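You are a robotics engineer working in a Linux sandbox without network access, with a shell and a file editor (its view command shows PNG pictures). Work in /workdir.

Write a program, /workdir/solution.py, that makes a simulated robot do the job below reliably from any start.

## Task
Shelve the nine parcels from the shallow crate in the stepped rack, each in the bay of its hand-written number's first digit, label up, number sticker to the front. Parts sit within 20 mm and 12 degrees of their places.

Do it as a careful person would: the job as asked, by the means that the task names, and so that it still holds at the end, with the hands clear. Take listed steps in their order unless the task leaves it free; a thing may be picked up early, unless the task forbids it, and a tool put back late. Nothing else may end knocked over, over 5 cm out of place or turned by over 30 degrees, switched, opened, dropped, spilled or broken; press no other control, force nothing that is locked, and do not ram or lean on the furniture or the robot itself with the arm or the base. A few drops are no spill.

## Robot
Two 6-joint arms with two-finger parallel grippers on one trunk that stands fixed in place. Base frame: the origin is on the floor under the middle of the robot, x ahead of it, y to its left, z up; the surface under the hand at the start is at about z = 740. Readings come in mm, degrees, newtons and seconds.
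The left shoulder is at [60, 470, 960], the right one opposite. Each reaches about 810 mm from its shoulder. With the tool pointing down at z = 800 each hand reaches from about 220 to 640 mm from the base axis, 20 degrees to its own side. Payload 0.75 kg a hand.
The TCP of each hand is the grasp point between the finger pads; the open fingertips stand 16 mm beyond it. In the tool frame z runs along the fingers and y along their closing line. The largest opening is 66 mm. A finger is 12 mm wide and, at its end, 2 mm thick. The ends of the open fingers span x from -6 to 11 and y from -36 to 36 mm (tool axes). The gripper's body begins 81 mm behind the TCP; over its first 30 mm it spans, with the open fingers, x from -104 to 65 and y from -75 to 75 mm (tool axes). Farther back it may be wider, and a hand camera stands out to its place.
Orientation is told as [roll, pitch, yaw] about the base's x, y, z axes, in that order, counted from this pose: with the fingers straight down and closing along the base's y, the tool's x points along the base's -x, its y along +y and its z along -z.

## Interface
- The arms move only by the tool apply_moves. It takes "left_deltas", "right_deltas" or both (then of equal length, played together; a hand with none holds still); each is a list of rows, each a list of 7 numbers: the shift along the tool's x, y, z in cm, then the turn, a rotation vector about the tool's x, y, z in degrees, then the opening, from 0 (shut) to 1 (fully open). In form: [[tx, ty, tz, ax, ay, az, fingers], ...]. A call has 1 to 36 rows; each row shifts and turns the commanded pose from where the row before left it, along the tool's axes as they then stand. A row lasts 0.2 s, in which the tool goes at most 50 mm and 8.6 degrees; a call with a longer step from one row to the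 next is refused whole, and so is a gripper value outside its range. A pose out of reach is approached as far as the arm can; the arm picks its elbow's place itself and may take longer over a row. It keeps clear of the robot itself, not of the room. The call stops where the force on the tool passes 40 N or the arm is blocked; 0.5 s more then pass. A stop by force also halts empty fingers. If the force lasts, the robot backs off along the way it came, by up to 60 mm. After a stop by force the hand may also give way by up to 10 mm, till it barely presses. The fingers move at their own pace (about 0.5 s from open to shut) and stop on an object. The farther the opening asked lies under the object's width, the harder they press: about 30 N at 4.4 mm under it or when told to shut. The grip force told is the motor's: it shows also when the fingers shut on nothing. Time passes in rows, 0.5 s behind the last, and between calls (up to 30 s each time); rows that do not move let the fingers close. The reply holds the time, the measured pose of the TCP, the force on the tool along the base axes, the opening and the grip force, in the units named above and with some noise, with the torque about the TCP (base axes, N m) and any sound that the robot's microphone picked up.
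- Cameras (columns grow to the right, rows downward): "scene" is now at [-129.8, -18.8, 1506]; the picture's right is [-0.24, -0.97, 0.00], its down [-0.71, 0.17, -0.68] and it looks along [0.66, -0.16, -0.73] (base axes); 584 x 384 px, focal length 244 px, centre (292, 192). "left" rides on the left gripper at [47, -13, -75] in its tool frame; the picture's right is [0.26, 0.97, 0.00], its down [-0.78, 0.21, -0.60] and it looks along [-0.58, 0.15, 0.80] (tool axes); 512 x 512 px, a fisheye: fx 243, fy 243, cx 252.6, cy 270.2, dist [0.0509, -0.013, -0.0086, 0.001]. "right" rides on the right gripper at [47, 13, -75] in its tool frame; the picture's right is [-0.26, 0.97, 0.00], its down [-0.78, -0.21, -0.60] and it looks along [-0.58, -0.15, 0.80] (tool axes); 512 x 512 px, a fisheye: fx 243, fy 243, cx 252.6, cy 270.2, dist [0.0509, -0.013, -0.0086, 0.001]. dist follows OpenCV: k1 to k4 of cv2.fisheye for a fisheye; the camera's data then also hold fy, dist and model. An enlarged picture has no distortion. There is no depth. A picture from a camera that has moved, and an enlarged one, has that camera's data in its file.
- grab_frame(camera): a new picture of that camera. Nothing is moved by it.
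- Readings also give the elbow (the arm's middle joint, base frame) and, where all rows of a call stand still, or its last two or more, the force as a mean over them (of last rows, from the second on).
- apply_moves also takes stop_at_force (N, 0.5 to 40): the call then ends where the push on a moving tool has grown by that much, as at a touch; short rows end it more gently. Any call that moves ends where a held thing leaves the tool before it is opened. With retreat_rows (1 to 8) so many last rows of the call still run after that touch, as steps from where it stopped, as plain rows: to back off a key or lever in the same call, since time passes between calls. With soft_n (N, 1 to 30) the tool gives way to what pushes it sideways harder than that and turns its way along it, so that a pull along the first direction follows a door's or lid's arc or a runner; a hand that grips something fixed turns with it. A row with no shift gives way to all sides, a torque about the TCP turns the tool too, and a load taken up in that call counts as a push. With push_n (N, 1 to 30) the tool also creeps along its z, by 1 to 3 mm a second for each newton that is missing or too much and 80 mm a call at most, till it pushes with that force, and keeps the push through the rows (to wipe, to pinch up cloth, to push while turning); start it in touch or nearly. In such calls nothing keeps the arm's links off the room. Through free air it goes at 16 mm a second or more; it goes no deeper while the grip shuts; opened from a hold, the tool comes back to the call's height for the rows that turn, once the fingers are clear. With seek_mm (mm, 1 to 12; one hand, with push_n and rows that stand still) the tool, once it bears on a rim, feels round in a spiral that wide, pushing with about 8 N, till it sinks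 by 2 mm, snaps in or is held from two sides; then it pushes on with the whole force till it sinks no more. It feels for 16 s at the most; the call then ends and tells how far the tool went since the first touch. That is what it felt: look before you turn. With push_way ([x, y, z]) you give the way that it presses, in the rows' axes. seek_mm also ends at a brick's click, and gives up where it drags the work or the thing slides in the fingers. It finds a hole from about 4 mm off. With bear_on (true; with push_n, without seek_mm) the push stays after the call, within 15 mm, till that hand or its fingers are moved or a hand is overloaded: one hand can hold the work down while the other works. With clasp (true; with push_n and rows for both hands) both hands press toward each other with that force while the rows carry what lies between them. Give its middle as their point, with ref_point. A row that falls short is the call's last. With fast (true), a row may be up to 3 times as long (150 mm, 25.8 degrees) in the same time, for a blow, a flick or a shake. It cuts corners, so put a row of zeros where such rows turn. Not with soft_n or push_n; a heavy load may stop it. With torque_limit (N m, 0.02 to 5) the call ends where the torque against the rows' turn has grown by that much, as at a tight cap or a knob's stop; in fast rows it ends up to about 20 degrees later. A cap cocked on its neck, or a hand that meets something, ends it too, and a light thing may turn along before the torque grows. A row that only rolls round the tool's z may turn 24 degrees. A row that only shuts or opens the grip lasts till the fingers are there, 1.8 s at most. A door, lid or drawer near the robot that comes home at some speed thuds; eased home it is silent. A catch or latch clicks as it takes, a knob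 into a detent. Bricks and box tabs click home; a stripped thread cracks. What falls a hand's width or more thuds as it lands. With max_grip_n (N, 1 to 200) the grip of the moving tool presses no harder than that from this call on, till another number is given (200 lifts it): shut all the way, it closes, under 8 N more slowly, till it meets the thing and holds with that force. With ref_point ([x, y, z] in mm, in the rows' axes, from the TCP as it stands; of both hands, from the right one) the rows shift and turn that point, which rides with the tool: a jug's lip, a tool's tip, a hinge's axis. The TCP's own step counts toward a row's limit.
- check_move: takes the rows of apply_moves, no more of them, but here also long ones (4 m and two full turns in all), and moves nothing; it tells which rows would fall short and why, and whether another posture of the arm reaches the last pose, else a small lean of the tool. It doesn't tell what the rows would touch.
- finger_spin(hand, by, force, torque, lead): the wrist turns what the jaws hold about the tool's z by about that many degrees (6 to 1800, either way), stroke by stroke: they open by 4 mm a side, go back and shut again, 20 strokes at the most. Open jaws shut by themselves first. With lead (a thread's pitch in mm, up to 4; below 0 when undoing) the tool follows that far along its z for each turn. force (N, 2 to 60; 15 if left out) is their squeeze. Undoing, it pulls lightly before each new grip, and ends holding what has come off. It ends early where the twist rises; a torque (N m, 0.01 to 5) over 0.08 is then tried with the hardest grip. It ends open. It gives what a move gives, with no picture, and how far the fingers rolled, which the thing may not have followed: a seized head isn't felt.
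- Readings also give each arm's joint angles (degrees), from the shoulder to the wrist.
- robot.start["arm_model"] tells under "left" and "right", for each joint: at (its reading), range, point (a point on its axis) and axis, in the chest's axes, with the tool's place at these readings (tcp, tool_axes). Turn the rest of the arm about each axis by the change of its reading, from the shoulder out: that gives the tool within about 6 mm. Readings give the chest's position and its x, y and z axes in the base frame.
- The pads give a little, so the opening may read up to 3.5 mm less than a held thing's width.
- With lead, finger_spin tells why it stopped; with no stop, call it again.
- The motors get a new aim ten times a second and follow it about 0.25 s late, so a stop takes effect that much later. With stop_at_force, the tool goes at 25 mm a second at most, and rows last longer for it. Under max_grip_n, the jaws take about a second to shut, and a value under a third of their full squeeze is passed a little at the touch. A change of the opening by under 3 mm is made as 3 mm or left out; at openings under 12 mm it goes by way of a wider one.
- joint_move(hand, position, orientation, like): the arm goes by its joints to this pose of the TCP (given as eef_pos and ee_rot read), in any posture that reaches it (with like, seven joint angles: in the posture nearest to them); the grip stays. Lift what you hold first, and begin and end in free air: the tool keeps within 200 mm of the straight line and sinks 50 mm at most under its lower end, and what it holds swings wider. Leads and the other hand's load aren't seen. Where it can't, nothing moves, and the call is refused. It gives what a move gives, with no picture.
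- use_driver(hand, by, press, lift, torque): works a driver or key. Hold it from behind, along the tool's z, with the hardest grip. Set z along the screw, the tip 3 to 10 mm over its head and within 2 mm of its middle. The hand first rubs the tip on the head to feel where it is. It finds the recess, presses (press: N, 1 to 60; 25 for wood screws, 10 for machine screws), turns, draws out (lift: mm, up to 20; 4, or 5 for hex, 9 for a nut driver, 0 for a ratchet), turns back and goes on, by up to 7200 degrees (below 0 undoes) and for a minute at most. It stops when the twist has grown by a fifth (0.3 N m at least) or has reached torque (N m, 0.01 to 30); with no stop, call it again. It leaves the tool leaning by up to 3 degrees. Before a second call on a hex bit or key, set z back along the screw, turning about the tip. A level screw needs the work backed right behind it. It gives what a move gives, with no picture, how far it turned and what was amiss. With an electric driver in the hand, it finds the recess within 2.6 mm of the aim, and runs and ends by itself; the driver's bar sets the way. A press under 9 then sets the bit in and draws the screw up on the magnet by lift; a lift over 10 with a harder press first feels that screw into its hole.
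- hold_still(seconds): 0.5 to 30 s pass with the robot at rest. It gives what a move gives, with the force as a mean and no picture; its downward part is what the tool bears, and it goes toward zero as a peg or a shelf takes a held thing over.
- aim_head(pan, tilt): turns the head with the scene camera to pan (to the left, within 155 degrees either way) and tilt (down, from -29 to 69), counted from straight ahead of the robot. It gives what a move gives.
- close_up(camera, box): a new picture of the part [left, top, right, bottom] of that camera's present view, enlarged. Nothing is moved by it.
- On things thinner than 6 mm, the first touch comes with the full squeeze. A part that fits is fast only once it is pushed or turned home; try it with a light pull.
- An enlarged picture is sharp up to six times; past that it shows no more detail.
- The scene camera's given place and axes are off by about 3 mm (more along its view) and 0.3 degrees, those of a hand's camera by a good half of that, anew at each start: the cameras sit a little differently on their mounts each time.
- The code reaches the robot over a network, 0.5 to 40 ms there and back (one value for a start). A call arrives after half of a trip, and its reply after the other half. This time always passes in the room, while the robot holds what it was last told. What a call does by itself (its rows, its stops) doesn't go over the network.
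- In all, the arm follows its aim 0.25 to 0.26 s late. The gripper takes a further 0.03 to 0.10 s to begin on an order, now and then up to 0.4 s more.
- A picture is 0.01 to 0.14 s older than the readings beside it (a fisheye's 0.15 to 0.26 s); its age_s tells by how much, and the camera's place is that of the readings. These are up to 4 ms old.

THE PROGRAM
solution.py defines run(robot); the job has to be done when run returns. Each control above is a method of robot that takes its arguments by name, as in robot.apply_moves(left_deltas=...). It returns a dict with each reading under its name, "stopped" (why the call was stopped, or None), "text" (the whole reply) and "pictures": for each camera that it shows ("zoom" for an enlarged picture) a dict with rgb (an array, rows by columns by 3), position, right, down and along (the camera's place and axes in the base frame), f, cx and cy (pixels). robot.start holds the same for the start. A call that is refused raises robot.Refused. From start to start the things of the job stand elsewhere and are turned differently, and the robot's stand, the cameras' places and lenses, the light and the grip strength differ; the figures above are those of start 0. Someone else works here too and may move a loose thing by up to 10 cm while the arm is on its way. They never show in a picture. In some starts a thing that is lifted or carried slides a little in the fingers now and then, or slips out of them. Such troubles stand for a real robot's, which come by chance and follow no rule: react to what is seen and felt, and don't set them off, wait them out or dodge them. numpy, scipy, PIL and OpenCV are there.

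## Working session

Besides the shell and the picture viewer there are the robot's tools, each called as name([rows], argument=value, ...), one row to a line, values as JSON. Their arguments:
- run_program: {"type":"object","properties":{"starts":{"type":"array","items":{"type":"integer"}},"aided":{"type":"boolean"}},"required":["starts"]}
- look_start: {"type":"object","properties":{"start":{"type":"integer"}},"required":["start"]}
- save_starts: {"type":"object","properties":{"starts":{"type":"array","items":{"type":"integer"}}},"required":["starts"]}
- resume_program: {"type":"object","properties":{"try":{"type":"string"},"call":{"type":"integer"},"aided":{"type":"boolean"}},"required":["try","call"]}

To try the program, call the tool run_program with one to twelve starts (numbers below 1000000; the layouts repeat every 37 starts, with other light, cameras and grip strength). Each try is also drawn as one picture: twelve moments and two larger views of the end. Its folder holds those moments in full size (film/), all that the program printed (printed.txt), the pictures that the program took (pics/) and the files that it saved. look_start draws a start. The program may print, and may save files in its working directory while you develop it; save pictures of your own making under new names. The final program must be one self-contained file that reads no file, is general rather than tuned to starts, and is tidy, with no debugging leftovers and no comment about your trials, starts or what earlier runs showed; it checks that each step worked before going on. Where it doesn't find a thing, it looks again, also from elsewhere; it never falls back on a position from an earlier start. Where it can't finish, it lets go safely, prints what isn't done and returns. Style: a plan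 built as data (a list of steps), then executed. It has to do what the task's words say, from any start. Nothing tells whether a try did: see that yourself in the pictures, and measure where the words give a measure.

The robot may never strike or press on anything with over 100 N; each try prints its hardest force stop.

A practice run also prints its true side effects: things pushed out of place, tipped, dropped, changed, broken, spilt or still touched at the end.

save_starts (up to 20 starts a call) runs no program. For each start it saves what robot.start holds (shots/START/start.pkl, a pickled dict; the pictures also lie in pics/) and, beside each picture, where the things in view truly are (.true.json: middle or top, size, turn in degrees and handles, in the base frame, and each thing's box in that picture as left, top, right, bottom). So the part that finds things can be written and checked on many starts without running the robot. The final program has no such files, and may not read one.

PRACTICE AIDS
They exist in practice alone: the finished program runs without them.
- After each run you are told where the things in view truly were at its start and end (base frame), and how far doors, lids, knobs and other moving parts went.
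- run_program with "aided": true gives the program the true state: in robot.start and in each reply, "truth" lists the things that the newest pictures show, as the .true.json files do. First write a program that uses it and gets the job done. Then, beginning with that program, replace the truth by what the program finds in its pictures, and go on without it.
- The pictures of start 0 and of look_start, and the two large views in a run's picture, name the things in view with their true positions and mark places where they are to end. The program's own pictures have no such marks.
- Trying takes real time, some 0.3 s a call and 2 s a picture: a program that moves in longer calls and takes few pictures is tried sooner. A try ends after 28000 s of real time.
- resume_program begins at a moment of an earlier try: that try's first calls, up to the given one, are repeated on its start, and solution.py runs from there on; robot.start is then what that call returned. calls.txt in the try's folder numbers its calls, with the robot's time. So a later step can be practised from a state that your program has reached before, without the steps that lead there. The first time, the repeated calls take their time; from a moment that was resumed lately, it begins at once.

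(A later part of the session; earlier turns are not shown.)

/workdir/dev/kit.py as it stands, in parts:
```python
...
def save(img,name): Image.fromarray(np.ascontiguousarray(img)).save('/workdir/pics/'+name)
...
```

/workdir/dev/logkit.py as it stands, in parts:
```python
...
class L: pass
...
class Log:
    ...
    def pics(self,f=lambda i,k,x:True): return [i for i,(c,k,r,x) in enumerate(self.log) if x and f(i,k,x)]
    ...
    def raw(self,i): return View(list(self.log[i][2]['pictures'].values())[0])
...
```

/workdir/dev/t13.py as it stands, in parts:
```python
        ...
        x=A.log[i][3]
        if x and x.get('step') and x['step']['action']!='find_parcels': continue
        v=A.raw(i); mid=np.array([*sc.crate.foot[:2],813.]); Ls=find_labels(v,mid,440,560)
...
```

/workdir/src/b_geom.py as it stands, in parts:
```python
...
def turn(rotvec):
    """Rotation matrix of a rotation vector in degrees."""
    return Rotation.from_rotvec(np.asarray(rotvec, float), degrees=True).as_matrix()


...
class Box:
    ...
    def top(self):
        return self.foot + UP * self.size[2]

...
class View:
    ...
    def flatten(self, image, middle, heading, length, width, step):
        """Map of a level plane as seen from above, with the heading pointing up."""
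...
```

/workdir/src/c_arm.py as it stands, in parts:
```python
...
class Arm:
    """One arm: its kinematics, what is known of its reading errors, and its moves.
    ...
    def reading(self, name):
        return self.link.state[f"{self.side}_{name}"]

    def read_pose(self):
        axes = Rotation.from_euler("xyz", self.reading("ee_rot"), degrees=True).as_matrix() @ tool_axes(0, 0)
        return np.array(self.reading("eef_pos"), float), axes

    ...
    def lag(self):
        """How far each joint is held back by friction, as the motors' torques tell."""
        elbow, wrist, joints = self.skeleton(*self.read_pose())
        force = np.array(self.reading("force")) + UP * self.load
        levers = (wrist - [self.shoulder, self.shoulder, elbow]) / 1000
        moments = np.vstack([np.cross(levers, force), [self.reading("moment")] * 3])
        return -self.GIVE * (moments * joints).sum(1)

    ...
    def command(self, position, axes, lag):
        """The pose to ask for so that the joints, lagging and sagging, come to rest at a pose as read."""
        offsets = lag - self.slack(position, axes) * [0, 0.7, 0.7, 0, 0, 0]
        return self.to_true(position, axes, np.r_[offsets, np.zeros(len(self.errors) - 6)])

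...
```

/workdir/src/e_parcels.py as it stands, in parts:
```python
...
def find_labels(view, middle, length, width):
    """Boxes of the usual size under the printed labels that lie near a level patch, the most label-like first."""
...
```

run_program(starts=[212,213,214,215,216,217,218,219,220,221,222,223])

```text
start 212: the program ran to its end; ended at 986 s after 527 calls; force stops 0; side effects: none; picture: runs/025_start212/film.png
truly, at the start (base frame, mm): small parcel middle [520.0, 59.0, 776.0], turned -92.0 degrees; small parcel middle [378.0, 27.0, 784.0], turned 91.0 degrees; small parcel middle [523.0, 247.0, 774.0], turned -91.0 degrees; small parcel middle [382.0, 269.0, 780.0], turned -92.0 degrees; small parcel middle [519.0, -35.0, 778.0], turned 91.0 degrees; small parcel middle [380.0, 188.0, 786.0], turned -91.0 degrees; small parcel middle [522.0, 153.0, 782.0], turned 88.0 degrees; small parcel middle [376.0, -53.0, 775.0], turned -89.0 degrees; small parcel middle [379.0, 108.0, 773.0], turned -91.0 degrees; shallow parcel crate middle [450.0, 107.0, 769.0], turned -91.0 degrees; stepped parcel rack middle [466.0, -325.0, 842.0], turned -90.0 degrees; battery cover middle [330.0, 445.0, 748.0], turned -3.0 degrees; battery cover middle [420.0, 445.0, 748.0], turned 3.0 degrees; battery cover middle [510.0, 445.0, 748.0], turned 1.0 degrees
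truly, at the end (base frame, mm): small parcel middle [396.0, -173.0, 811.0], turned -88.0 degrees; small parcel middle [396.0, -251.0, 819.0], turned -90.0 degrees; small parcel middle [397.0, -324.0, 809.0], turned -89.0 degrees; small parcel middle [397.0, -400.0, 815.0], turned -90.0 degrees; small parcel middle [394.0, -478.0, 813.0], turned -90.0 degrees; small parcel middle [533.0, -210.0, 886.0], turned -90.0 degrees; small parcel middle [532.0, -288.0, 882.0], turned -90.0 degrees; small parcel middle [535.0, -363.0, 875.0], turned -90.0 degrees; small parcel middle [536.0, -439.0, 873.0], turned -89.0 degrees; handheld scanner middle [381.0, 648.0, 751.0], turned -89.0 degrees; handheld scanner middle [381.0, 550.0, 751.0], turned -93.0 degrees; battery cover middle [330.0, 445.0, 748.0], turned -3.0 degrees; handheld scanner middle [381.0, 745.0, 751.0], turned -92.0 degrees; battery cover middle [420.0, 445.0, 748.0], turned 3.0 degrees; handheld scanner middle [381.0, 842.0, 751.0], turned -87.0 degrees; battery cover middle [510.0, 445.0, 748.0], turned 1.0 degrees
the left hand was stopped: stopped in row 10 (left hand): the held thing left the tool; the commanded pose is now the measured one
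the left hand was stopped: stopped in row 9 (left hand): the held thing left the tool; the commanded pose is now the measured one
All nine parcels are shelved.

start 213: the program ran to its end; ended at 958 s after 513 calls; force stops 0; side effects: none; picture: runs/025_start213/film.png
truly, at the start (base frame, mm): small parcel middle [592.0, 193.0, 776.0], turned -95.0 degrees; small parcel middle [448.0, 168.0, 784.0], turned 88.0 degrees; small parcel middle [603.0, 381.0, 774.0], turned -93.0 degrees; small parcel middle [462.0, 409.0, 780.0], turned -95.0 degrees; small parcel middle [587.0, 99.0, 778.0], turned 88.0 degrees; small parcel middle [458.0, 329.0, 786.0], turned -93.0 degrees; small parcel middle [597.0, 287.0, 782.0], turned 85.0 degrees; small parcel middle [444.0, 88.0, 775.0], turned -92.0 degrees; small parcel middle [453.0, 248.0, 773.0], turned -93.0 degrees; stepped parcel rack middle [465.0, -225.0, 842.0], turned -90.0 degrees; shallow parcel crate middle [524.0, 244.0, 769.0], turned -93.0 degrees; battery cover middle [330.0, 545.0, 748.0], turned -3.0 degrees; battery cover middle [420.0, 545.0, 748.0], turned 3.0 degrees; battery cover middle [510.0, 545.0, 748.0], turned 1.0 degrees
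truly, at the end (base frame, mm): small parcel middle [397.0, -70.0, 811.0], turned -90.0 degrees; small parcel middle [397.0, -146.0, 819.0], turned -89.0 degrees; small parcel middle [402.0, -222.0, 809.0], turned -89.0 degrees; small parcel middle [397.0, -300.0, 815.0], turned -90.0 degrees; small parcel middle [395.0, -376.0, 813.0], turned -91.0 degrees; small parcel middle [537.0, -107.0, 886.0], turned -90.0 degrees; small parcel middle [534.0, -184.0, 882.0], turned -90.0 degrees; small parcel middle [536.0, -260.0, 875.0], turned -88.0 degrees; small parcel middle [536.0, -340.0, 873.0], turned -90.0 degrees; battery cover middle [330.0, 545.0, 748.0], turned -3.0 degrees; handheld scanner middle [381.0, 650.0, 751.0], turned -93.0 degrees; battery cover middle [420.0, 545.0, 748.0], turned 3.0 degrees; handheld scanner middle [381.0, 748.0, 751.0], turned -89.0 degrees; battery cover middle [510.0, 545.0, 748.0], turned 1.0 degrees; handheld scanner middle [381.0, 845.0, 751.0], turned -92.0 degrees
All nine parcels are shelved.

start 214: the program ran to its end; ended at 939 s after 514 calls; force stops 0; side effects: none; picture: runs/025_start214/film.png
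truly, at the start (base frame, mm): small parcel middle [456.0, 183.0, 776.0], turned -104.0 degrees; small parcel middle [310.0, 180.0, 784.0], turned 79.0 degrees; small parcel middle [496.0, 367.0, 774.0], turned -102.0 degrees; small parcel middle [361.0, 416.0, 780.0], turned -104.0 degrees; small parcel middle [437.0, 91.0, 778.0], turned 79.0 degrees; small parcel middle [344.0, 338.0, 786.0], turned -102.0 degrees; small parcel middle [476.0, 275.0, 782.0], turned 76.0 degrees; small parcel middle [293.0, 102.0, 775.0], turned -101.0 degrees; small parcel middle [327.0, 259.0, 773.0], turned -102.0 degrees; stepped parcel rack middle [365.0, -225.0, 842.0], turned -90.0 degrees; shallow parcel crate middle [397.0, 244.0, 769.0], turned -102.0 degrees
truly, at the end (base frame, mm): small parcel middle [296.0, -71.0, 811.0], turned -90.0 degrees; small parcel middle [294.0, -147.0, 819.0], turned -89.0 degrees; small parcel middle [301.0, -222.0, 809.0], turned -90.0 degrees; small parcel middle [295.0, -300.0, 815.0], turned -90.0 degrees; small parcel middle [295.0, -377.0, 813.0], turned -90.0 degrees; small parcel middle [439.0, -107.0, 886.0], turned -89.0 degrees; small parcel middle [433.0, -187.0, 882.0], turned -89.0 degrees; small parcel middle [435.0, -262.0, 875.0], turned -88.0 degrees; small parcel middle [435.0, -338.0, 873.0], turned -90.0 degrees; battery cover middle [320.0, 545.0, 748.0], turned 3.0 degrees; handheld scanner middle [281.0, 650.0, 751.0], turned -93.0 degrees; battery cover middle [230.0, 545.0, 748.0], turned -3.0 degrees; battery cover middle [410.0, 545.0, 748.0], turned 1.0 degrees; handheld scanner middle [281.0, 748.0, 751.0], turned -89.0 degrees; battery cover middle [500.0, 545.0, 748.0], turned -1.0 degrees; handheld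 scanner middle [281.0, 845.0, 751.0], turned -92.0 degrees
All nine parcels are shelved.

start 215: the program ran to its end; ended at 891 s after 489 calls; force stops 0; side effects: none; picture: runs/025_start215/film.png
truly, at the start (base frame, mm): small parcel middle [485.0, 159.0, 776.0], turned -88.0 degrees; small parcel middle [345.0, 118.0, 784.0], turned 95.0 degrees; small parcel middle [475.0, 347.0, 774.0], turned -87.0 degrees; small parcel middle [332.0, 359.0, 780.0], turned -88.0 degrees; small parcel middle [491.0, 66.0, 778.0], turned 95.0 degrees; small parcel middle [337.0, 279.0, 786.0], turned -87.0 degrees; small parcel middle [480.0, 253.0, 782.0], turned 92.0 degrees; small parcel middle [350.0, 38.0, 775.0], turned -85.0 degrees; small parcel middle [341.0, 199.0, 773.0], turned -87.0 degrees; stepped parcel rack middle [415.0, -275.0, 842.0], turned -90.0 degrees; shallow parcel crate middle [412.0, 203.0, 769.0], turned -87.0 degrees
truly, at the end (base frame, mm): small parcel middle [344.0, -119.0, 811.0], turned -90.0 degrees; small parcel middle [345.0, -197.0, 819.0], turned -90.0 degrees; small parcel middle [346.0, -273.0, 809.0], turned -88.0 degrees; small parcel middle [344.0, -350.0, 815.0], turned -90.0 degrees; small parcel middle [346.0, -426.0, 813.0], turned -89.0 degrees; small parcel middle [483.0, -157.0, 886.0], turned -90.0 degrees; small parcel middle [485.0, -234.0, 882.0], turned -90.0 degrees; small parcel middle [483.0, -311.0, 875.0], turned -90.0 degrees; small parcel middle [489.0, -387.0, 873.0], turned -90.0 degrees; handheld scanner middle [331.0, 600.0, 751.0], turned -93.0 degrees; battery cover middle [280.0, 495.0, 748.0], turned -3.0 degrees; handheld scanner middle [331.0, 698.0, 751.0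], turned -89.0 degrees; battery cover middle [370.0, 495.0, 748.0], turned 3.0 degrees; handheld scanner middle [331.0, 795.0, 751.0], turned -92.0 degrees; battery cover middle [460.0, 495.0, 748.0], turned 1.0 degrees; charging dock middle [495.0, 745.0, 761.0], turned -90.0 degrees
All nine parcels are shelved.

start 216: the program ran to its end; ended at 1009 s after 544 calls; force stops 0; side effects: none; picture: runs/025_start216/film.png
truly, at the start (base frame, mm): small parcel middle [627.0, 189.0, 776.0], turned -96.0 degrees; small parcel middle [483.0, 167.0, 784.0], turned 87.0 degrees; small parcel middle [642.0, 376.0, 774.0], turned -95.0 degrees; small parcel middle [503.0, 408.0, 780.0], turned -96.0 degrees; small parcel middle [620.0, 95.0, 778.0], turned 87.0 degrees; small parcel middle [496.0, 327.0, 786.0], turned -95.0 degrees; small parcel middle [635.0, 282.0, 782.0], turned 84.0 degrees; small parcel middle [477.0, 87.0, 775.0], turned -93.0 degrees; small parcel middle [490.0, 247.0, 773.0], turned -95.0 degrees; stepped parcel rack middle [465.0, -225.0, 842.0], turned -90.0 degrees; battery cover middle [420.0, 545.0, 748.0], turned 3.0 degrees; battery cover middle [330.0, 545.0, 748.0], turned -3.0 degrees; shallow parcel crate middle [560.0, 241.0, 769.0], turned -95.0 degrees; battery cover middle [510.0, 545.0, 748.0], turned 1.0 degrees; battery cover middle [600.0, 545.0, 748.0], turned -1.0 degrees; handheld scanner middle [381.0, 650.0, 751.0], turned -93.0 degrees
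truly, at the end (base frame, mm): small parcel middle [398.0, -69.0, 811.0], turned -90.0 degrees; small parcel middle [396.0, -150.0, 819.0], turned -88.0 degrees; small parcel middle [397.0, -222.0, 809.0], turned -90.0 degrees; small parcel middle [396.0, -300.0, 815.0], turned -91.0 degrees; small parcel middle [397.0, -376.0, 813.0], turned -90.0 degrees; small parcel middle [535.0, -109.0, 886.0], turned -90.0 degrees; small parcel middle [533.0, -185.0, 882.0], turned -90.0 degrees; small parcel middle [533.0, -261.0, 875.0], turned -87.0 degrees; small parcel middle [536.0, -339.0, 873.0], turned -90.0 degrees; battery cover middle [330.0, 545.0, 748.0], turned -3.0 degrees; handheld scanner middle [381.0, 650.0, 751.0], turned -93.0 degrees; battery cover middle [420.0, 545.0, 748.0], turned 3.0 degrees; handheld scanner middle [381.0, 748.0, 751.0], turned -89.0 degrees; battery cover middle [510.0, 545.0, 748.0], turned 1.0 degrees; handheld scanner middle [381.0, 845.0, 751.0], turned -92.0 degrees
the fingers met something beside parcel 1
All nine parcels are shelved.

start 217: the program ran to its end; ended at 1039 s after 570 calls; force stops 0; side effects: none; picture: runs/025_start217/film.png
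truly, at the start (base frame, mm): small parcel middle [457.0, 95.0, 776.0], turned -93.0 degrees; small parcel middle [314.0, 65.0, 784.0], turned 90.0 degrees; small parcel middle [463.0, 283.0, 774.0], turned -92.0 degrees; small parcel middle [321.0, 307.0, 780.0], turned -93.0 degrees; small parcel middle [455.0, 1.0, 778.0], turned 90.0 degrees; small parcel middle [319.0, 226.0, 786.0], turned -92.0 degrees; small parcel middle [460.0, 189.0, 782.0], turned 87.0 degrees; small parcel middle [312.0, -15.0, 775.0], turned -90.0 degrees; small parcel middle [317.0, 146.0, 773.0], turned -92.0 degrees; shallow parcel crate middle [388.0, 144.0, 769.0], turned -92.0 degrees; stepped parcel rack middle [415.0, -325.0, 842.0], turned -90.0 degrees; battery cover middle [280.0, 445.0, 748.0], turned -3.0 degrees; battery cover middle [370.0, 445.0, 748.0], turned 3.0 degrees
truly, at the end (base frame, mm): small parcel middle [346.0, -171.0, 811.0], turned -88.0 degrees; small parcel middle [351.0, -244.0, 819.0], turned -90.0 degrees; small parcel middle [350.0, -323.0, 809.0], turned -89.0 degrees; small parcel middle [348.0, -401.0, 815.0], turned -91.0 degrees; small parcel middle [345.0, -479.0, 813.0], turned -90.0 degrees; small parcel middle [485.0, -212.0, 886.0], turned -89.0 degrees; small parcel middle [487.0, -286.0, 882.0], turned -89.0 degrees; small parcel middle [483.0, -365.0, 875.0], turned -87.0 degrees; small parcel middle [484.0, -440.0, 873.0], turned -90.0 degrees; handheld scanner middle [331.0, 648.0, 751.0], turned -89.0 degrees; handheld scanner middle [331.0, 550.0, 751.0], turned -93.0 degrees; battery cover middle [280.0, 445.0, 748.0], turned -3.0 degrees; handheld scanner middle [331.0, 745.0, 751.0], turned -92.0 degrees; battery cover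 middle [370.0, 445.0, 748.0], turned 3.0 degrees; battery cover middle [460.0, 445.0, 748.0], turned 1.0 degrees; charging dock middle [495.0, 695.0, 761.0], turned -90.0 degrees
parcel 3 is not where it was
the fingers met something beside parcel 3
the fingers met something beside parcel 3
the fingers met something beside parcel 3
the fingers met something beside parcel 3
All nine parcels are shelved.

start 218: the program ran to its end; ended at 894 s after 484 calls; force stops 0; side effects: none; picture: runs/025_start218/film.png
truly, at the start (base frame, mm): small parcel middle [452.0, 129.0, 776.0], turned -90.0 degrees; small parcel middle [311.0, 91.0, 784.0], turned 93.0 degrees; small parcel middle [446.0, 317.0, 774.0], turned -88.0 degrees; small parcel middle [303.0, 333.0, 780.0], turned -90.0 degrees; small parcel middle [455.0, 36.0, 778.0], turned 93.0 degrees; small parcel middle [306.0, 252.0, 786.0], turned -88.0 degrees; small parcel middle [449.0, 223.0, 782.0], turned 90.0 degrees; small parcel middle [314.0, 11.0, 775.0], turned -87.0 degrees; small parcel middle [308.0, 172.0, 773.0], turned -88.0 degrees; shallow parcel crate middle [379.0, 174.0, 769.0], turned -88.0 degrees; stepped parcel rack middle [365.0, -275.0, 842.0], turned -90.0 degrees; battery cover middle [320.0, 495.0, 748.0], turned 3.0 degrees; battery cover middle [410.0, 495.0, 748.0], turned 1.0 degrees; battery cover middle [230.0, 495.0, 748.0], turned -3.0 degrees; battery cover middle [500.0, 495.0, 748.0], turned -1.0 degrees
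truly, at the end (base frame, mm): small parcel middle [297.0, -121.0, 811.0], turned -90.0 degrees; small parcel middle [299.0, -195.0, 819.0], turned -90.0 degrees; small parcel middle [300.0, -272.0, 809.0], turned -90.0 degrees; small parcel middle [303.0, -346.0, 815.0], turned -90.0 degrees; small parcel middle [296.0, -427.0, 813.0], turned -89.0 degrees; small parcel middle [435.0, -161.0, 886.0], turned -90.0 degrees; small parcel middle [438.0, -234.0, 882.0], turned -90.0 degrees; small parcel middle [435.0, -311.0, 875.0], turned -88.0 degrees; small parcel middle [439.0, -387.0, 873.0], turned -90.0 degrees; handheld scanner middle [281.0, 600.0, 751.0], turned -93.0 degrees; handheld scanner middle [281.0, 698.0, 751.0], turned -89.0 degrees; battery cover middle [320.0, 495.0, 748.0], turned 3.0 degrees; battery cover middle [230.0, 495.0, 748.0], turned -3.0 degrees; battery cover middle [410.0, 495.0, 748.0], turned 1.0 degrees; handheld scanner middle [281.0, 795.0, 751.0], turned -92.0 degrees; charging dock middle [445.0, 745.0, 761.0], turned -90.0 degrees
All nine parcels are shelved.

start 219: the program ran to its end; ended at 900 s after 485 calls; force stops 0; side effects: none; picture: runs/025_start219/film.png
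truly, at the start (base frame, mm): small parcel middle [547.0, 68.0, 776.0], turned -80.0 degrees; small parcel middle [415.0, 6.0, 784.0], turned 103.0 degrees; small parcel middle [509.0, 252.0, 774.0], turned -78.0 degrees; small parcel middle [366.0, 243.0, 780.0], turned -80.0 degrees; small parcel middle [566.0, -24.0, 778.0], turned 103.0 degrees; small parcel middle [382.0, 164.0, 786.0], turned -78.0 degrees; small parcel middle [528.0, 160.0, 782.0], turned 100.0 degrees; small parcel middle [431.0, -73.0, 775.0], turned -77.0 degrees; small parcel middle [399.0, 85.0, 773.0], turned -78.0 degrees; stepped parcel rack middle [366.0, -375.0, 842.0], turned -90.0 degrees; shallow parcel crate middle [468.0, 100.0, 769.0], turned -78.0 degrees; battery cover middle [230.0, 395.0, 748.0], turned -3.0 degrees; battery cover middle [320.0, 395.0, 748.0], turned 3.0 degrees
truly, at the end (base frame, mm): small parcel middle [296.0, -222.0, 811.0], turned -89.0 degrees; small parcel middle [297.0, -301.0, 819.0], turned -90.0 degrees; small parcel middle [298.0, -372.0, 809.0], turned -90.0 degrees; small parcel middle [297.0, -448.0, 815.0], turned -90.0 degrees; small parcel middle [299.0, -524.0, 813.0], turned -89.0 degrees; small parcel middle [435.0, -257.0, 886.0], turned -89.0 degrees; small parcel middle [434.0, -334.0, 882.0], turned -90.0 degrees; small parcel middle [437.0, -409.0, 875.0], turned -90.0 degrees; small parcel middle [438.0, -486.0, 873.0], turned -90.0 degrees; handheld scanner middle [281.0, 598.0, 751.0], turned -89.0 degrees; handheld scanner middle [281.0, 695.0, 751.0], turned -92.0 degrees; handheld scanner middle [281.0, 500.0, 751.0], turned -93.0 degrees; charging dock middle [445.0, 645.0, 761.0], turned -90.0 degrees; handheld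 scanner middle [281.0, 792.0, 751.0], turned -87.0 degrees; battery cover middle [320.0, 395.0, 748.0], turned 3.0 degrees; battery cover middle [230.0, 395.0, 748.0], turned -3.0 degrees
All nine parcels are shelved.

start 220: the program ran to its end; ended at 1330 s after 695 calls; force stops 0; side effects: none; picture: runs/025_start220/film.png
truly, at the start (base frame, mm): small parcel middle [458.0, 62.0, 776.0], turned -96.0 degrees; small parcel middle [314.0, 39.0, 784.0], turned 87.0 degrees; small parcel middle [472.0, 249.0, 774.0], turned -94.0 degrees; small parcel middle [332.0, 280.0, 780.0], turned -96.0 degrees; small parcel middle [451.0, -32.0, 778.0], turned 87.0 degrees; small parcel middle [326.0, 199.0, 786.0], turned -94.0 degrees; small parcel middle [465.0, 155.0, 782.0], turned 84.0 degrees; small parcel middle [308.0, -41.0, 775.0], turned -93.0 degrees; small parcel middle [320.0, 119.0, 773.0], turned -94.0 degrees; stepped parcel rack middle [366.0, -325.0, 842.0], turned -90.0 degrees; shallow parcel crate middle [390.0, 114.0, 769.0], turned -94.0 degrees; battery cover middle [320.0, 445.0, 748.0], turned 3.0 degrees; battery cover middle [230.0, 445.0, 748.0], turned -3.0 degrees; battery cover middle [410.0, 445.0, 748.0], turned 1.0 degrees
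truly, at the end (base frame, mm): small parcel middle [296.0, -169.0, 811.0], turned -90.0 degrees; small parcel middle [300.0, -245.0, 819.0], turned -91.0 degrees; small parcel middle [300.0, -323.0, 809.0], turned -89.0 degrees; small parcel middle [299.0, -400.0, 815.0], turned -90.0 degrees; small parcel middle [451.0, -32.0, 778.0], turned 87.0 degrees; small parcel middle [433.0, -210.0, 886.0], turned -90.0 degrees; small parcel middle [435.0, -286.0, 882.0], turned -90.0 degrees; small parcel middle [436.0, -363.0, 875.0], turned -89.0 degrees; small parcel middle [435.0, -439.0, 873.0], turned -90.0 degrees; handheld scanner middle [281.0, 648.0, 751.0], turned -89.0 degrees; handheld scanner middle [281.0, 550.0, 751.0], turned -93.0 degrees; handheld scanner middle [281.0, 745.0, 751.0], turned -92.0 degrees; battery cover middle [320.0, 445.0, 748.0], turned 3.0 degrees; battery cover middle [230.0, 445.0, 748.0], turned -3.0 degrees; charging dock middle [445.0, 695.0, 761.0], turned -90.0 degrees; battery cover middle [410.0, 445.0, 748.0], turned 1.0 degrees
the right hand did not get through: None
the right hand did not get through: None
the right hand did not get through: None
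the right hand did not get through: None
the right hand did not get through: None
the right hand did not get through: None
the right hand did not get through: None
the right hand did not get through: None
the right hand did not get through: None
the right hand did not get through: None
the right hand did not get through: None
the right hand did not get through: None
the right hand did not get through: None
the right hand did not get through: None
the right hand did not get through: None
the right hand did not get through: None
the right hand did not get through: None
the right hand did not get through: None
the right hand did not get through: None
the right hand did not get through: None
the right hand did not get through: None
the right hand did not get through: None
the right hand did not get through: None
the right hand did not get through: None
the right hand did not get through: None
the right hand did not get through: None
the right hand did not get through: None
the right hand did not get through: None
the right hand did not get through: None
the right hand did not get through: None
Not shelved: the parcels for bays [5].

start 221: the program ran to its end; ended at 885 s after 483 calls; force stops 0; side effects: none; picture: runs/025_start221/film.png
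truly, at the start (base frame, mm): small parcel middle [520.0, 70.0, 776.0], turned -104.0 degrees; small parcel middle [374.0, 68.0, 784.0], turned 79.0 degrees; small parcel middle [560.0, 254.0, 774.0], turned -102.0 degrees; small parcel middle [425.0, 304.0, 780.0], turned -104.0 degrees; small parcel middle [500.0, -22.0, 778.0], turned 79.0 degrees; small parcel middle [408.0, 225.0, 786.0], turned -102.0 degrees; small parcel middle [540.0, 162.0, 782.0], turned 76.0 degrees; small parcel middle [357.0, -11.0, 775.0], turned -101.0 degrees; small parcel middle [391.0, 146.0, 773.0], turned -102.0 degrees; stepped parcel rack middle [416.0, -325.0, 842.0], turned -90.0 degrees; shallow parcel crate middle [461.0, 131.0, 769.0], turned -102.0 degrees; battery cover middle [280.0, 445.0, 748.0], turned -3.0 degrees; battery cover middle [370.0, 445.0, 748.0], turned 3.0 degrees
truly, at the end (base frame, mm): small parcel middle [345.0, -170.0, 811.0], turned -90.0 degrees; small parcel middle [346.0, -247.0, 819.0], turned -89.0 degrees; small parcel middle [349.0, -322.0, 809.0], turned -89.0 degrees; small parcel middle [346.0, -399.0, 815.0], turned -91.0 degrees; small parcel middle [344.0, -475.0, 813.0], turned -90.0 degrees; small parcel middle [483.0, -209.0, 886.0], turned -91.0 degrees; small parcel middle [482.0, -284.0, 882.0], turned -90.0 degrees; small parcel middle [483.0, -361.0, 875.0], turned -88.0 degrees; small parcel middle [485.0, -438.0, 873.0], turned -90.0 degrees; handheld scanner middle [331.0, 648.0, 751.0], turned -89.0 degrees; handheld scanner middle [331.0, 550.0, 751.0], turned -93.0 degrees; handheld scanner middle [331.0, 745.0, 751.0], turned -92.0 degrees; battery cover middle [280.0, 445.0, 748.0], turned -3.0 degrees;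 battery cover middle [370.0, 445.0, 748.0], turned 3.0 degrees; charging dock middle [495.0, 695.0, 761.0], turned -90.0 degrees; battery cover middle [460.0, 445.0, 748.0], turned 1.0 degrees
All nine parcels are shelved.

start 222: the program ran to its end; ended at 1859 s after 1029 calls; force stops 1, the hardest at 48 N; side effects: none; picture: runs/025_start222/film.png
truly, at the start (base frame, mm): small parcel middle [547.0, -5.0, 776.0], turned -86.0 degrees; small parcel middle [410.0, -53.0, 784.0], turned 97.0 degrees; small parcel middle [528.0, 182.0, 774.0], turned -84.0 degrees; small parcel middle [385.0, 187.0, 780.0], turned -86.0 degrees; small parcel middle [557.0, -99.0, 778.0], turned 97.0 degrees; small parcel middle [393.0, 107.0, 786.0], turned -84.0 degrees; small parcel middle [538.0, 88.0, 782.0], turned 94.0 degrees; small parcel middle [418.0, -133.0, 775.0], turned -83.0 degrees; small parcel middle [401.0, 27.0, 773.0], turned -84.0 degrees; stepped parcel rack middle [366.0, -425.0, 842.0], turned -90.0 degrees; shallow parcel crate middle [472.0, 34.0, 769.0], turned -84.0 degrees; battery cover middle [320.0, 345.0, 748.0], turned 3.0 degrees; battery cover middle [230.0, 345.0, 748.0], turned -3.0 degrees; battery cover middle [410.0, 345.0, 748.0], turned 1.0 degrees
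truly, at the end (base frame, mm): small parcel middle [298.0, -269.0, 811.0], turned -90.0 degrees; small parcel middle [300.0, -345.0, 819.0], turned -90.0 degrees; small parcel middle [299.0, -423.0, 809.0], turned -89.0 degrees; small parcel middle [299.0, -499.0, 815.0], turned -90.0 degrees; small parcel middle [301.0, -577.0, 813.0], turned -90.0 degrees; small parcel middle [436.0, -308.0, 886.0], turned -90.0 degrees; small parcel middle [435.0, -384.0, 882.0], turned -89.0 degrees; small parcel middle [418.0, -133.0, 775.0], turned -83.0 degrees; small parcel middle [436.0, -535.0, 873.0], turned -90.0 degrees; handheld scanner middle [281.0, 645.0, 751.0], turned -92.0 degrees; handheld scanner middle [281.0, 548.0, 751.0], turned -89.0 degrees; handheld scanner middle [281.0, 742.0, 751.0], turned -87.0 degrees; handheld scanner middle [281.0, 450.0, 751.0], turned -93.0 degrees; charging dock middle [445.0, 595.0, 761.0], turned -90.0 degrees; stepped parcel rack middle [366.0, -425.0, 842.0], turned -90.0 degrees; battery cover middle [313.0, 346.0, 748.0], turned -12.0 degrees
the right hand did not get through: stopped in row 3 (right hand): the force on the tool passed its limit at 48 N (the readings are from after the stop); the commanded pose is now the measured one
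the fingers did not close on parcel 8
the fingers did not close on parcel 8
the fingers did not close on parcel 8
the fingers did not close on parcel 8
the fingers did not close on parcel 8
the fingers did not close on parcel 8
the fingers did not close on parcel 8
the fingers did not close on parcel 8
the fingers did not close on parcel 8
the fingers did not close on parcel 8
the fingers did not close on parcel 8
the fingers did not close on parcel 8
the fingers did not close on parcel 8
the fingers did not close on parcel 8
the fingers did not close on parcel 8
the fingers did not close on parcel 8
the fingers did not close on parcel 8
the fingers did not close on parcel 8
the fingers did not close on parcel 8
the fingers did not close on parcel 8
the fingers did not close on parcel 8
the fingers did not close on parcel 8
the fingers did not close on parcel 8
the fingers did not close on parcel 8
the fingers did not close on parcel 8
the fingers did not close on parcel 8
the fingers did not close on parcel 8
the fingers did not close on parcel 8
the fingers did not close on parcel 8
Not shelved: the parcels for bays [8].

start 223: the program ran to its end; ended at 840 s after 458 calls; force stops 0; side effects: none; picture: runs/025_start223/film.png
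truly, at the start (base frame, mm): small parcel middle [534.0, 17.0, 776.0], turned -90.0 degrees; small parcel middle [393.0, -21.0, 784.0], turned 93.0 degrees; small parcel middle [528.0, 204.0, 774.0], turned -88.0 degrees; small parcel middle [386.0, 220.0, 780.0], turned -90.0 degrees; small parcel middle [537.0, -77.0, 778.0], turned 93.0 degrees; small parcel middle [388.0, 140.0, 786.0], turned -88.0 degrees; small parcel middle [531.0, 110.0, 782.0], turned 90.0 degrees; small parcel middle [395.0, -102.0, 775.0], turned -87.0 degrees; small parcel middle [391.0, 59.0, 773.0], turned -88.0 degrees; shallow parcel crate middle [462.0, 61.0, 769.0], turned -88.0 degrees; battery cover middle [370.0, 395.0, 748.0], turned 3.0 degrees; battery cover middle [280.0, 395.0, 748.0], turned -3.0 degrees; stepped parcel rack middle [416.0, -375.0, 842.0], turned -90.0 degrees; battery cover middle [460.0, 395.0, 748.0], turned 1.0 degrees
truly, at the end (base frame, mm): small parcel middle [346.0, -220.0, 811.0], turned -89.0 degrees; small parcel middle [345.0, -300.0, 819.0], turned -89.0 degrees; small parcel middle [347.0, -374.0, 809.0], turned -89.0 degrees; small parcel middle [345.0, -452.0, 815.0], turned -90.0 degrees; small parcel middle [345.0, -528.0, 813.0], turned -90.0 degrees; small parcel middle [484.0, -259.0, 886.0], turned -91.0 degrees; small parcel middle [484.0, -337.0, 882.0], turned -89.0 degrees; small parcel middle [486.0, -413.0, 875.0], turned -90.0 degrees; small parcel middle [482.0, -489.0, 873.0], turned -90.0 degrees; handheld scanner middle [331.0, 598.0, 751.0], turned -89.0 degrees; handheld scanner middle [331.0, 695.0, 751.0], turned -92.0 degrees; handheld scanner middle [331.0, 500.0, 751.0], turned -93.0 degrees; handheld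 scanner middle [331.0, 792.0, 751.0], turned -87.0 degrees; battery cover middle [280.0, 395.0, 748.0], turned -3.0 degrees; charging dock middle [495.0, 645.0, 761.0], turned -90.0 degrees; battery cover middle [370.0, 395.0, 748.0], turned 3.0 degrees
All nine parcels are shelved.
```

```bash
cd /workdir && echo == 220; grep -n -m1 -B8 -A14 "TROUBLE" runs/025_start220/trace.txt | cut -c1-330; grep "MAKE_PLAN" runs/025_start220/trace.txt | head -2 | cut -c1-200
```

```text
== 220
816-392 726.7 right 11  [ 437.7 -360.6  963.5] -0.4 1.1 F [1.0, 1.4, -4.8] gap 55.7 0.1 
817-        miss [2.4 0.9 1.9] [-0.  0.  0.] [-2.3 -1.7 -1.5 -0.8  1.2  0. ]
818-393 grab_frame {'camera': 'right'}
819-      LOCATE 0.92 shift [ 3.6  0.2 -2. ] -0.5
820--- pick right 5 False 0 0.0 0.0
821-394 734.0 right 33  [437.2 -52.1 981. ] 173.6 -0.2 F [-2.9, -3.8, 0.2] gap 65.7 0.1 
822-   TEXT ['right hand out of reach, approached as far as the arm can: row 30 (row 30: the arm is stretched; short by 24.0 mm and 3.0 degrees)']
823-        miss [ 9.7 23.   4. ] [-0.6 -0.1 -2.8] [ 1.2  0.6  0.7  0.6  1.2 -0. ]
824:   TROUBLE the right hand did not get through: None
825-      SQUINT right [-0.4  0.  -0.9 -0.9 -0.5  0.5  0.9  0.4]
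826--- free_hands None None False 0.0 0.0 0.0
827--- park left None False 0.0 0.0 0.0
828-395 736.5 left 10  [ 280.8  600.3 1099.7] -0.2 -0.0 F [0.7, -0.8, -4.1] gap 61.9 0.1 
829-        miss [ 0.8  0.3 -0.3] [ 0.3  0.  -0.2] [ 1.5 -1.4 -1.5  0.8  1.2  0. ]
830--- park right None False 0.0 0.0 0.0
831-396 743.3 right 31  [ 283.5 -699.6 1093.3] 0.9 0.6 F [5.1, -5.4, 3.3] gap 65.7 0.0 
832-        miss [ 3.5  0.3 -6.7] [ 1.3 -0.6  0.9] [-0.  -1.3  0.9  1.5  0.9 -0. ]
833--- find_rack None None False 54 0 0.0
834-397 aim_head {'pan': 0, 'tilt': 54}
835-398 grab_frame {'camera': 'scene'}
836-399 close_up {'camera': 'scene', 'box': [319, 144, 504, 252]}
837-      FIT_RACK (array([3.1, 7. , 0. ]), np.float64(-0.2))
838--- find_again None None False 0.0 0.0 0.0
      MAKE_PLAN [('l', 'pick', 3, False, 0), ('r', 'pick', 3, False, 0), ('l', 'pick', 1, False, 10), ('r', 'pick', 1, False, 0), ('r', 'pick', 2, False, 0), ('l', 'pick', 6, False, 0), ('r', 'pick', 
      MAKE_PLAN [('r', 'pick', 5, False, 0)]
```

```bash
cd /workdir && echo == 222; grep -n -m1 -B10 -A6 "TROUBLE" runs/025_start222/trace.txt | cut -c1-260; echo ...; grep -v "stops so far" runs/025_start222/trace.txt | grep -m1 -B22 "did not close" | grep -v "  miss" | cut -c1-200; grep "BARS\|ASSIGN" runs/025_start222/trace.txt
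```

```text
== 222
221-103 grab_frame {'camera': 'right'}
222-104 178.7 right 13  [542.1  -3.8 901.1] 2.1 34.7 F [-3.7, -3.7, -4.5] gap 52.8 12.2 
223-        miss [ 0.7  1.4 11.6] [ 1.  -0.4 -0.2] [-1.7 -0.6 -1.   0.9  1.   0. ]
224-105 grab_frame {'camera': 'right'}
225-      SLID 0.96 [0. 0. 0.] grip 11.0
226-      SQUINT right [0.6 1.3]
227--- shelve right 1 False 0.0 0.0 0.0
228-106 180.3 right 17  [521.3 -20.2 877. ] 2.0 32.1 F [-9.3, -12.0, -1.2] gap 52.8 11.9 stopped in row 3 (right hand): the force on the tool passed its limit at 48 N (the readings are from after the stop); the commanded pose is now the measured one
229-   TEXT ['stops so far: 1, the hardest at 48 N']
230-        miss [254.2 238.9 -79.1] [-2.6  2.2  2.2] [ 0.6  0.8 -0.6  1.1  1.1  0. ]
231:   TROUBLE the right hand did not get through: stopped in row 3 (right hand): the force on the tool passed its limit at 48 N (the readings are from after the stop); the commanded pose is now the measured one
232--- free_hands None None False 0.0 0.0 0.0
233-107 183.2 right 12  [521.3 -20.  960.2] 2.0 32.5 F [5.7, 7.8, -3.8] gap 52.8 12.0 
234-   TEXT ['stops so far: 1, the hardest at 48 N']
235-        miss [-0.   0.2  0.2] [ 0.1 -0.4  0. ] [-1.4 -1.5 -1.1  1.3  0.2 -0. ]
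236-108 187.4 right 18  [ 93.5  -1.4 928. ] 0.3 34.7 F [-1.3, 11.8, -4.1] gap 52.8 12.0 
237-   TEXT ['stops so far: 1, the hardest at 48 N']
...
181 grab_frame {'camera': 'left'}
      LOCATE 0.65 shift [  7.2 -10.5 -16. ] 2.5
      FIT_FINGERS (66.0, 0.0, array([50.5, 88.8]))
182 327.2 left 8  [366.5 324.6 823.3] 72.4 -0.1 F [-6.6, 3.0, 2.4] gap 66.1 0.1 
183 328.9 left 6  [369.  325.9 819.3] 72.6 -0.2 F [-3.7, 1.8, 1.7] gap 66.1 0.0 
184 330.7 left 6  [368.8 326.9 813.6] 72.7 -0.2 F [0.7, -1.2, 3.7] gap 66.1 0.1 
185 332.4 left 6  [369.  324.4 798.3] 72.4 -0.0 F [2.8, -1.3, 3.7] gap 66.1 0.1 
186 334.2 left 6  [369.5 324.  788.1] 72.4 -0.1 F [2.5, -1.5, 3.0] gap 66.1 0.0 
187 335.9 left 6  [368.5 327.3 777.5] 72.4 0.0 F [0.7, -1.6, 3.9] gap 66.1 0.0 
188 337.7 left 6  [370.  325.2 773.9] 72.4 -0.0 F [0.5, -0.4, 6.6] gap 66.1 0.1 
189 339.4 left 6  [370.  325.1 773.9] 72.3 -0.2 F [3.0, 0.0, 5.9] gap 66.1 0.1 
190 344.6 left 6 {'max_grip_n': 14.0} [369.4 324.1 773.6] 72.5 -0.1 F [1.1, -1.3, 0.9] gap 0.0 12.2 
191 346.1 left 3  [369.8 325.1 773.9] 72.8 0.1 F [0.1, 0.9, 0.8] gap 65.7 0.1 
   TROUBLE the fingers did not close on parcel 8
      BARS 0.33 0.89 7 [97.4 54.6 61.3]
      BARS 0.34 0.94 6 [111.6  49.3  72.9]
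      BARS 0.47 0.9 7 [108.   51.2  58.8]
      BARS 0.35 0.87 7 [108.6  51.3  63.6]
      BARS 0.36 0.97 7 [104.1  50.5  84.6]
      BARS 0.85 0.4 7 [112.6  54.   76.3]
      BARS 0.95 0.35 7 [100.3  46.5  79. ]
      BARS 0.9 0.33 7 [106.4  45.2  67.2]
      BARS 0.14 0.41 3 [106.4  50.1  18.1]
      ASSIGN_NUMBERS ([3, 4, 9, 1, 6, 7, 2, 5, 8], np.float64(0.5256267627701163))
```

```bash
cd /workdir/dev && cat > t25.py <<'EOF'
from logkit import *
A=Log('025_start222')
for i in range(100,109):
    c,k,r,x=A.log[i]
    if c!='apply_moves': continue
    link=L(); link.state={}; [link.state.update(e[2]) for e in A.log[:i]]; a=Arm(link,'right')
    p,ax=a.read_pose(); print(i,'before',p,a.reading('joint angles'),'F',a.reading('force'),'lag',a.lag())
    a.load=1.6 if i>102 else 0
    q,b=a.command(p,ax,a.lag()); print('   assumed cmd',q-p, 'span',round(np.linalg.norm(p-a.hand*ax[:,2]-a.shoulder)-a.upper-a.fore,1))
    for row in k['right_deltas'][:13]:
        q=q+b@np.array(row[:3])*10; b=b@turn(row[3:6]); 
        if i in(104,106): print('      ',q,round(np.linalg.norm(q-a.hand*b[:,2]-a.shoulder)-a.upper-a.fore,1))
    print('   after',r['right_eef_pos'],r['right_joint angles'],[l for l in r['text'].split('\n') if 'reach' in l or 'stopped' in l])
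EOF
python t25.py | cut -c1-220; sed -n 205,222p ../runs/025_start222/trace.txt | cut -c1-150
```

```text
100 before [542.8  -1.7 795.6] [50.8, 64.8, 0.0, 39.2, -28.9, 53.9, 62.7] F [2.4, 3.9, 3.1] lag [-0.12  0.84  0.57 -0.13 -0.21 -0.  ]
   assumed cmd [ 0.34 -1.92 -3.86] span -18.0
   after [544.8, 0.1, 799.1] [50.8, 65.1, 0.0, 38.1, -29.1, 54.1, 63.2] []
101 before [544.8   0.1 799.1] [50.8, 65.1, 0.0, 38.1, -29.1, 54.1, 63.2] F [-11.1, -12.9, 3.2] lag [-0.09  0.9  -0.11 -0.06  0.11 -0.  ]
   assumed cmd [ 1.22 -0.55 -0.6 ] span -16.7
   after [544.5, -0.6, 798.0] [50.8, 65.2, 0.0, 38.0, -29.0, 54.4, 63.1] []
102 before [544.5  -0.6 798. ] [50.8, 65.2, 0.0, 38.0, -29.0, 54.4, 63.1] F [-1.2, -0.6, 3.3] lag [-0.11  0.9   0.4   0.02 -0.23  0.  ]
   assumed cmd [ 0.3  -1.19 -3.68] span -16.7
   after [544.2, -0.7, 796.1] [50.8, 65.3, 0.0, 38.2, -29.2, 54.2, 63.0] []
104 before [544.2  -0.7 796.1] [50.8, 65.3, 0.0, 38.2, -29.2, 54.2, 63.0] F [-2.5, -3.8, 2.0] lag [ 0.09  0.54  0.12 -0.16  0.03 -0.  ]
   assumed cmd [-1.25 -0.54 -4.24] span -16.7
       [547.77   5.36 831.92] -15.7
       [547.58   5.13 841.2 ] -15.4
       [547.39   4.89 850.49] -15.0
       [547.2    4.65 859.77] -14.4
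       [547.01   4.41 869.05] -13.7
       [546.81   4.16 878.33] -12.8
       [546.62   3.91 887.6 ] -11.8
       [546.42   3.65 896.88] -10.7
       [546.22   3.39 906.15] -9.4
       [546.02   3.12 915.42] -8.0
       [546.02   3.12 915.42] -8.0
       [546.02   3.12 915.42] -8.0
       [546.02   3.12 915.42] -8.0
   after [545.4, 1.2, 900.6] [50.9, 59.4, 0.0, 30.1, -25.7, 65.8, 56.2] []
106 before [545.4   1.2 900.6] [50.9, 59.4, 0.0, 30.1, -25.7, 65.8, 56.2] F [-3.7, -3.7, -4.5] lag [-0.1  -0.97 -0.61  0.07  0.19  0.  ]
   assumed cmd [ 2.19  0.88 17.87] span -8.1
       [529.82  -8.04 939.21] -20.5
       [508.5  -23.25 944.41] -42.7
       [487.72 -38.94 949.7 ] -64.6
       [467.44 -55.09 955.09] -86.2
       [442.85 -75.85 957.74] -114.0
       [419.05 -97.3  960.53] -141.4
       [ 396.07 -119.41  963.47] -168.4
       [ 373.92 -142.16  966.55] -194.8
       [ 352.63 -165.53  969.78] -220.5
       [ 332.03 -190.85  972.95] -245.4
       [ 316.32 -210.42  972.4 ] -266.4
       [ 301.18 -230.34  971.95] -286.9
       [ 286.62 -250.6   971.59] -306.8
   after [524.4, -15.3, 875.8] [51.5, 54.5, 0.0, 43.4, -27.1, 62.7, 58.9] ['stopped in row 3 (right hand): the force on the tool passed its limit at 48 N (the readings are from after the stop); the commanded pose is now 
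107 before [524.4 -15.3 875.8] [51.5, 54.5, 0.0, 43.4, -27.1, 62.7, 58.9] F [-9.3, -12.0, -1.2] lag [ 0.03  0.28 -0.45  0.08  0.22  0.  ]
   assumed cmd [0.28 1.09 2.02] span -23.8
   after [524.9, -14.8, 960.0] [51.1, 51.0, 0.0, 34.2, -23.7, 71.8, 53.5] []
108 before [524.9 -14.8 960. ] [51.1, 51.0, 0.0, 34.2, -23.7, 71.8, 53.5] F [5.7, 7.8, -3.8] lag [-0.09 -1.74 -0.63  0.1   0.05 -0.  ]
   assumed cmd [ 1.08  0.28 26.16] span -12.3
   after [89.0, 0.0, 923.7] [99.8, 27.5, 0.0, 83.4, -33.9, 76.3, 111.3] []
      FIT_FINGERS (66.0, -0.0, array([24.5, 10.7]))
95 162.3 right 6  [538.3  -1.  848.2] 2.7 34.0 F [2.0, 3.2, 2.2] gap 65.7 0.1 
        miss [-1.6  4.6  3.6] [0.7 0.  0.2] [-1.5  0.6  1.  -1.4 -1.  -0. ]
96 164.0 right 6  [540.3  -4.5 842.9] 2.5 34.4 F [1.4, 1.6, 2.6] gap 65.7 0.0 
        miss [0.2 1.  3.3] [ 0.2 -0.4  0. ] [ 0.3  0.7  1.  -1.3 -1.1 -0. ]
97 166.2 right 8  [539.2  -5.9 815.6] 2.2 33.8 F [-4.5, -4.8, 2.9] gap 65.7 0.1 
        miss [-0.9 -0.3 -3.1] [-0.4  0.2 -0.3] [-1.5  0.9  0.6 -0.3 -1.   0. ]
98 167.9 right 6  [541.8  -4.7 812.8] 2.6 34.2 F [1.3, 4.4, 1.7] gap 65.7 0.0 
        miss [1.6 0.7 4.4] [ 0.3 -0.2  0.2] [-5.8  0.5  0.9 -1.2 -1.1 -0. ]
99 169.7 right 6  [540.1  -6.2 797. ] 2.7 34.0 F [2.4, 3.9, 3.1] gap 65.7 0.0 
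        miss [-0.1 -0.7 -2.1] [0.1 0.1 0.2] [-2.   0.9  1.5 -1.7 -1.1 -0. ]
100 171.4 right 6  [542.1  -4.5 800.5] 2.1 34.4 F [-11.1, -12.9, 3.2] gap 65.7 0.1 
        miss [1.9 1.  6.9] [ 0.6 -0.4 -0.3] [-1.5  1.  -0.3 -0.8  0.6 -0. ]
101 173.2 right 6  [541.7  -5.1 799.4] 2.0 34.3 F [-1.2, -0.6, 3.3] gap 65.7 0.1 
        miss [1.6 0.3 5.9] [ 0.5 -0.3 -0.4] [-1.8  1.   1.1  0.2 -1.1  0. ]
102 175.5 right 6 {'max_grip_n': 14.0} [541.5  -5.2 797.6] 2.3 34.3 F [-2.5, -3.8, 2.0] gap 52.8 12.0 
103 grab_frame {'camera': 'right'}
104 178.7 right 13  [542.1  -3.8 901.1] 2.1 34.7 F [-3.7, -3.7, -4.5] gap 52.8 12.2 
```

```bash
cd /workdir/dev && cat > t26.py <<'EOF'
from logkit import *
from PIL import Image
A=Log('025_start222')
I=A.pics(lambda i,k,x:x['step']['action']=='find_parcels'); print(I)
ims=[]
for i in I:
    v=A.raw(i); mid=np.array([470,130,813.]) if i==I[0] else np.array([450,80,813.])
    Ls=find_labels(v,mid,440,560); im=v.flatten(v.rgb,mid,0,440,560,1.0).copy()
    for k,b in enumerate(Ls):
        c=(int(280-(b.top[1]-mid[1])),int(220-(b.top[0]-mid[0]))); cv2.circle(im,c,4,(255,0,0),-1); cv2.putText(im,str(k),(c[0]+8,c[1]),0,.7,(0,255,0),2)
    ims.append(im)
Image.fromarray(np.hstack(ims)).save('/tmp/l.png')
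EOF
python t26.py; cat t13.py | head -40
```

```text
[6]
from logkit import *
import sys
for d in sorted(glob.glob('/workdir/runs/01[6-9]*/log.pkl')+glob.glob('/workdir/runs/0[2-9]*/log.pkl')):
    run=d.split('/')[-2]
    if len(sys.argv)>1 and not run.startswith(sys.argv[1]): continue
    A=Log(run); idx=[i for i,(c,k,r,x) in enumerate(A.log) if c=='close_up' and k['camera']=='scene']
    sc=tscene(truth(A.seed))
    for i in idx[2:4]:
        x=A.log[i][3]
        if x and x.get('step') and x['step']['action']!='find_parcels': continue
        v=A.raw(i); mid=np.array([*sc.crate.foot[:2],813.]); Ls=find_labels(v,mid,440,560)
        tops=np.array([at_level(p.box,v.position,813-p.box.size[2]).top for n,p in sorted(sc.parcels.items())])
        E=np.array([min((b.top-t for b in Ls),key=np.linalg.norm) for t in tops])[:,:2]
        print(run,i,len(Ls),E.mean(0).round(),(E-E.mean(0))[:,0].round(),(E-E.mean(0))[:,1].round())
```

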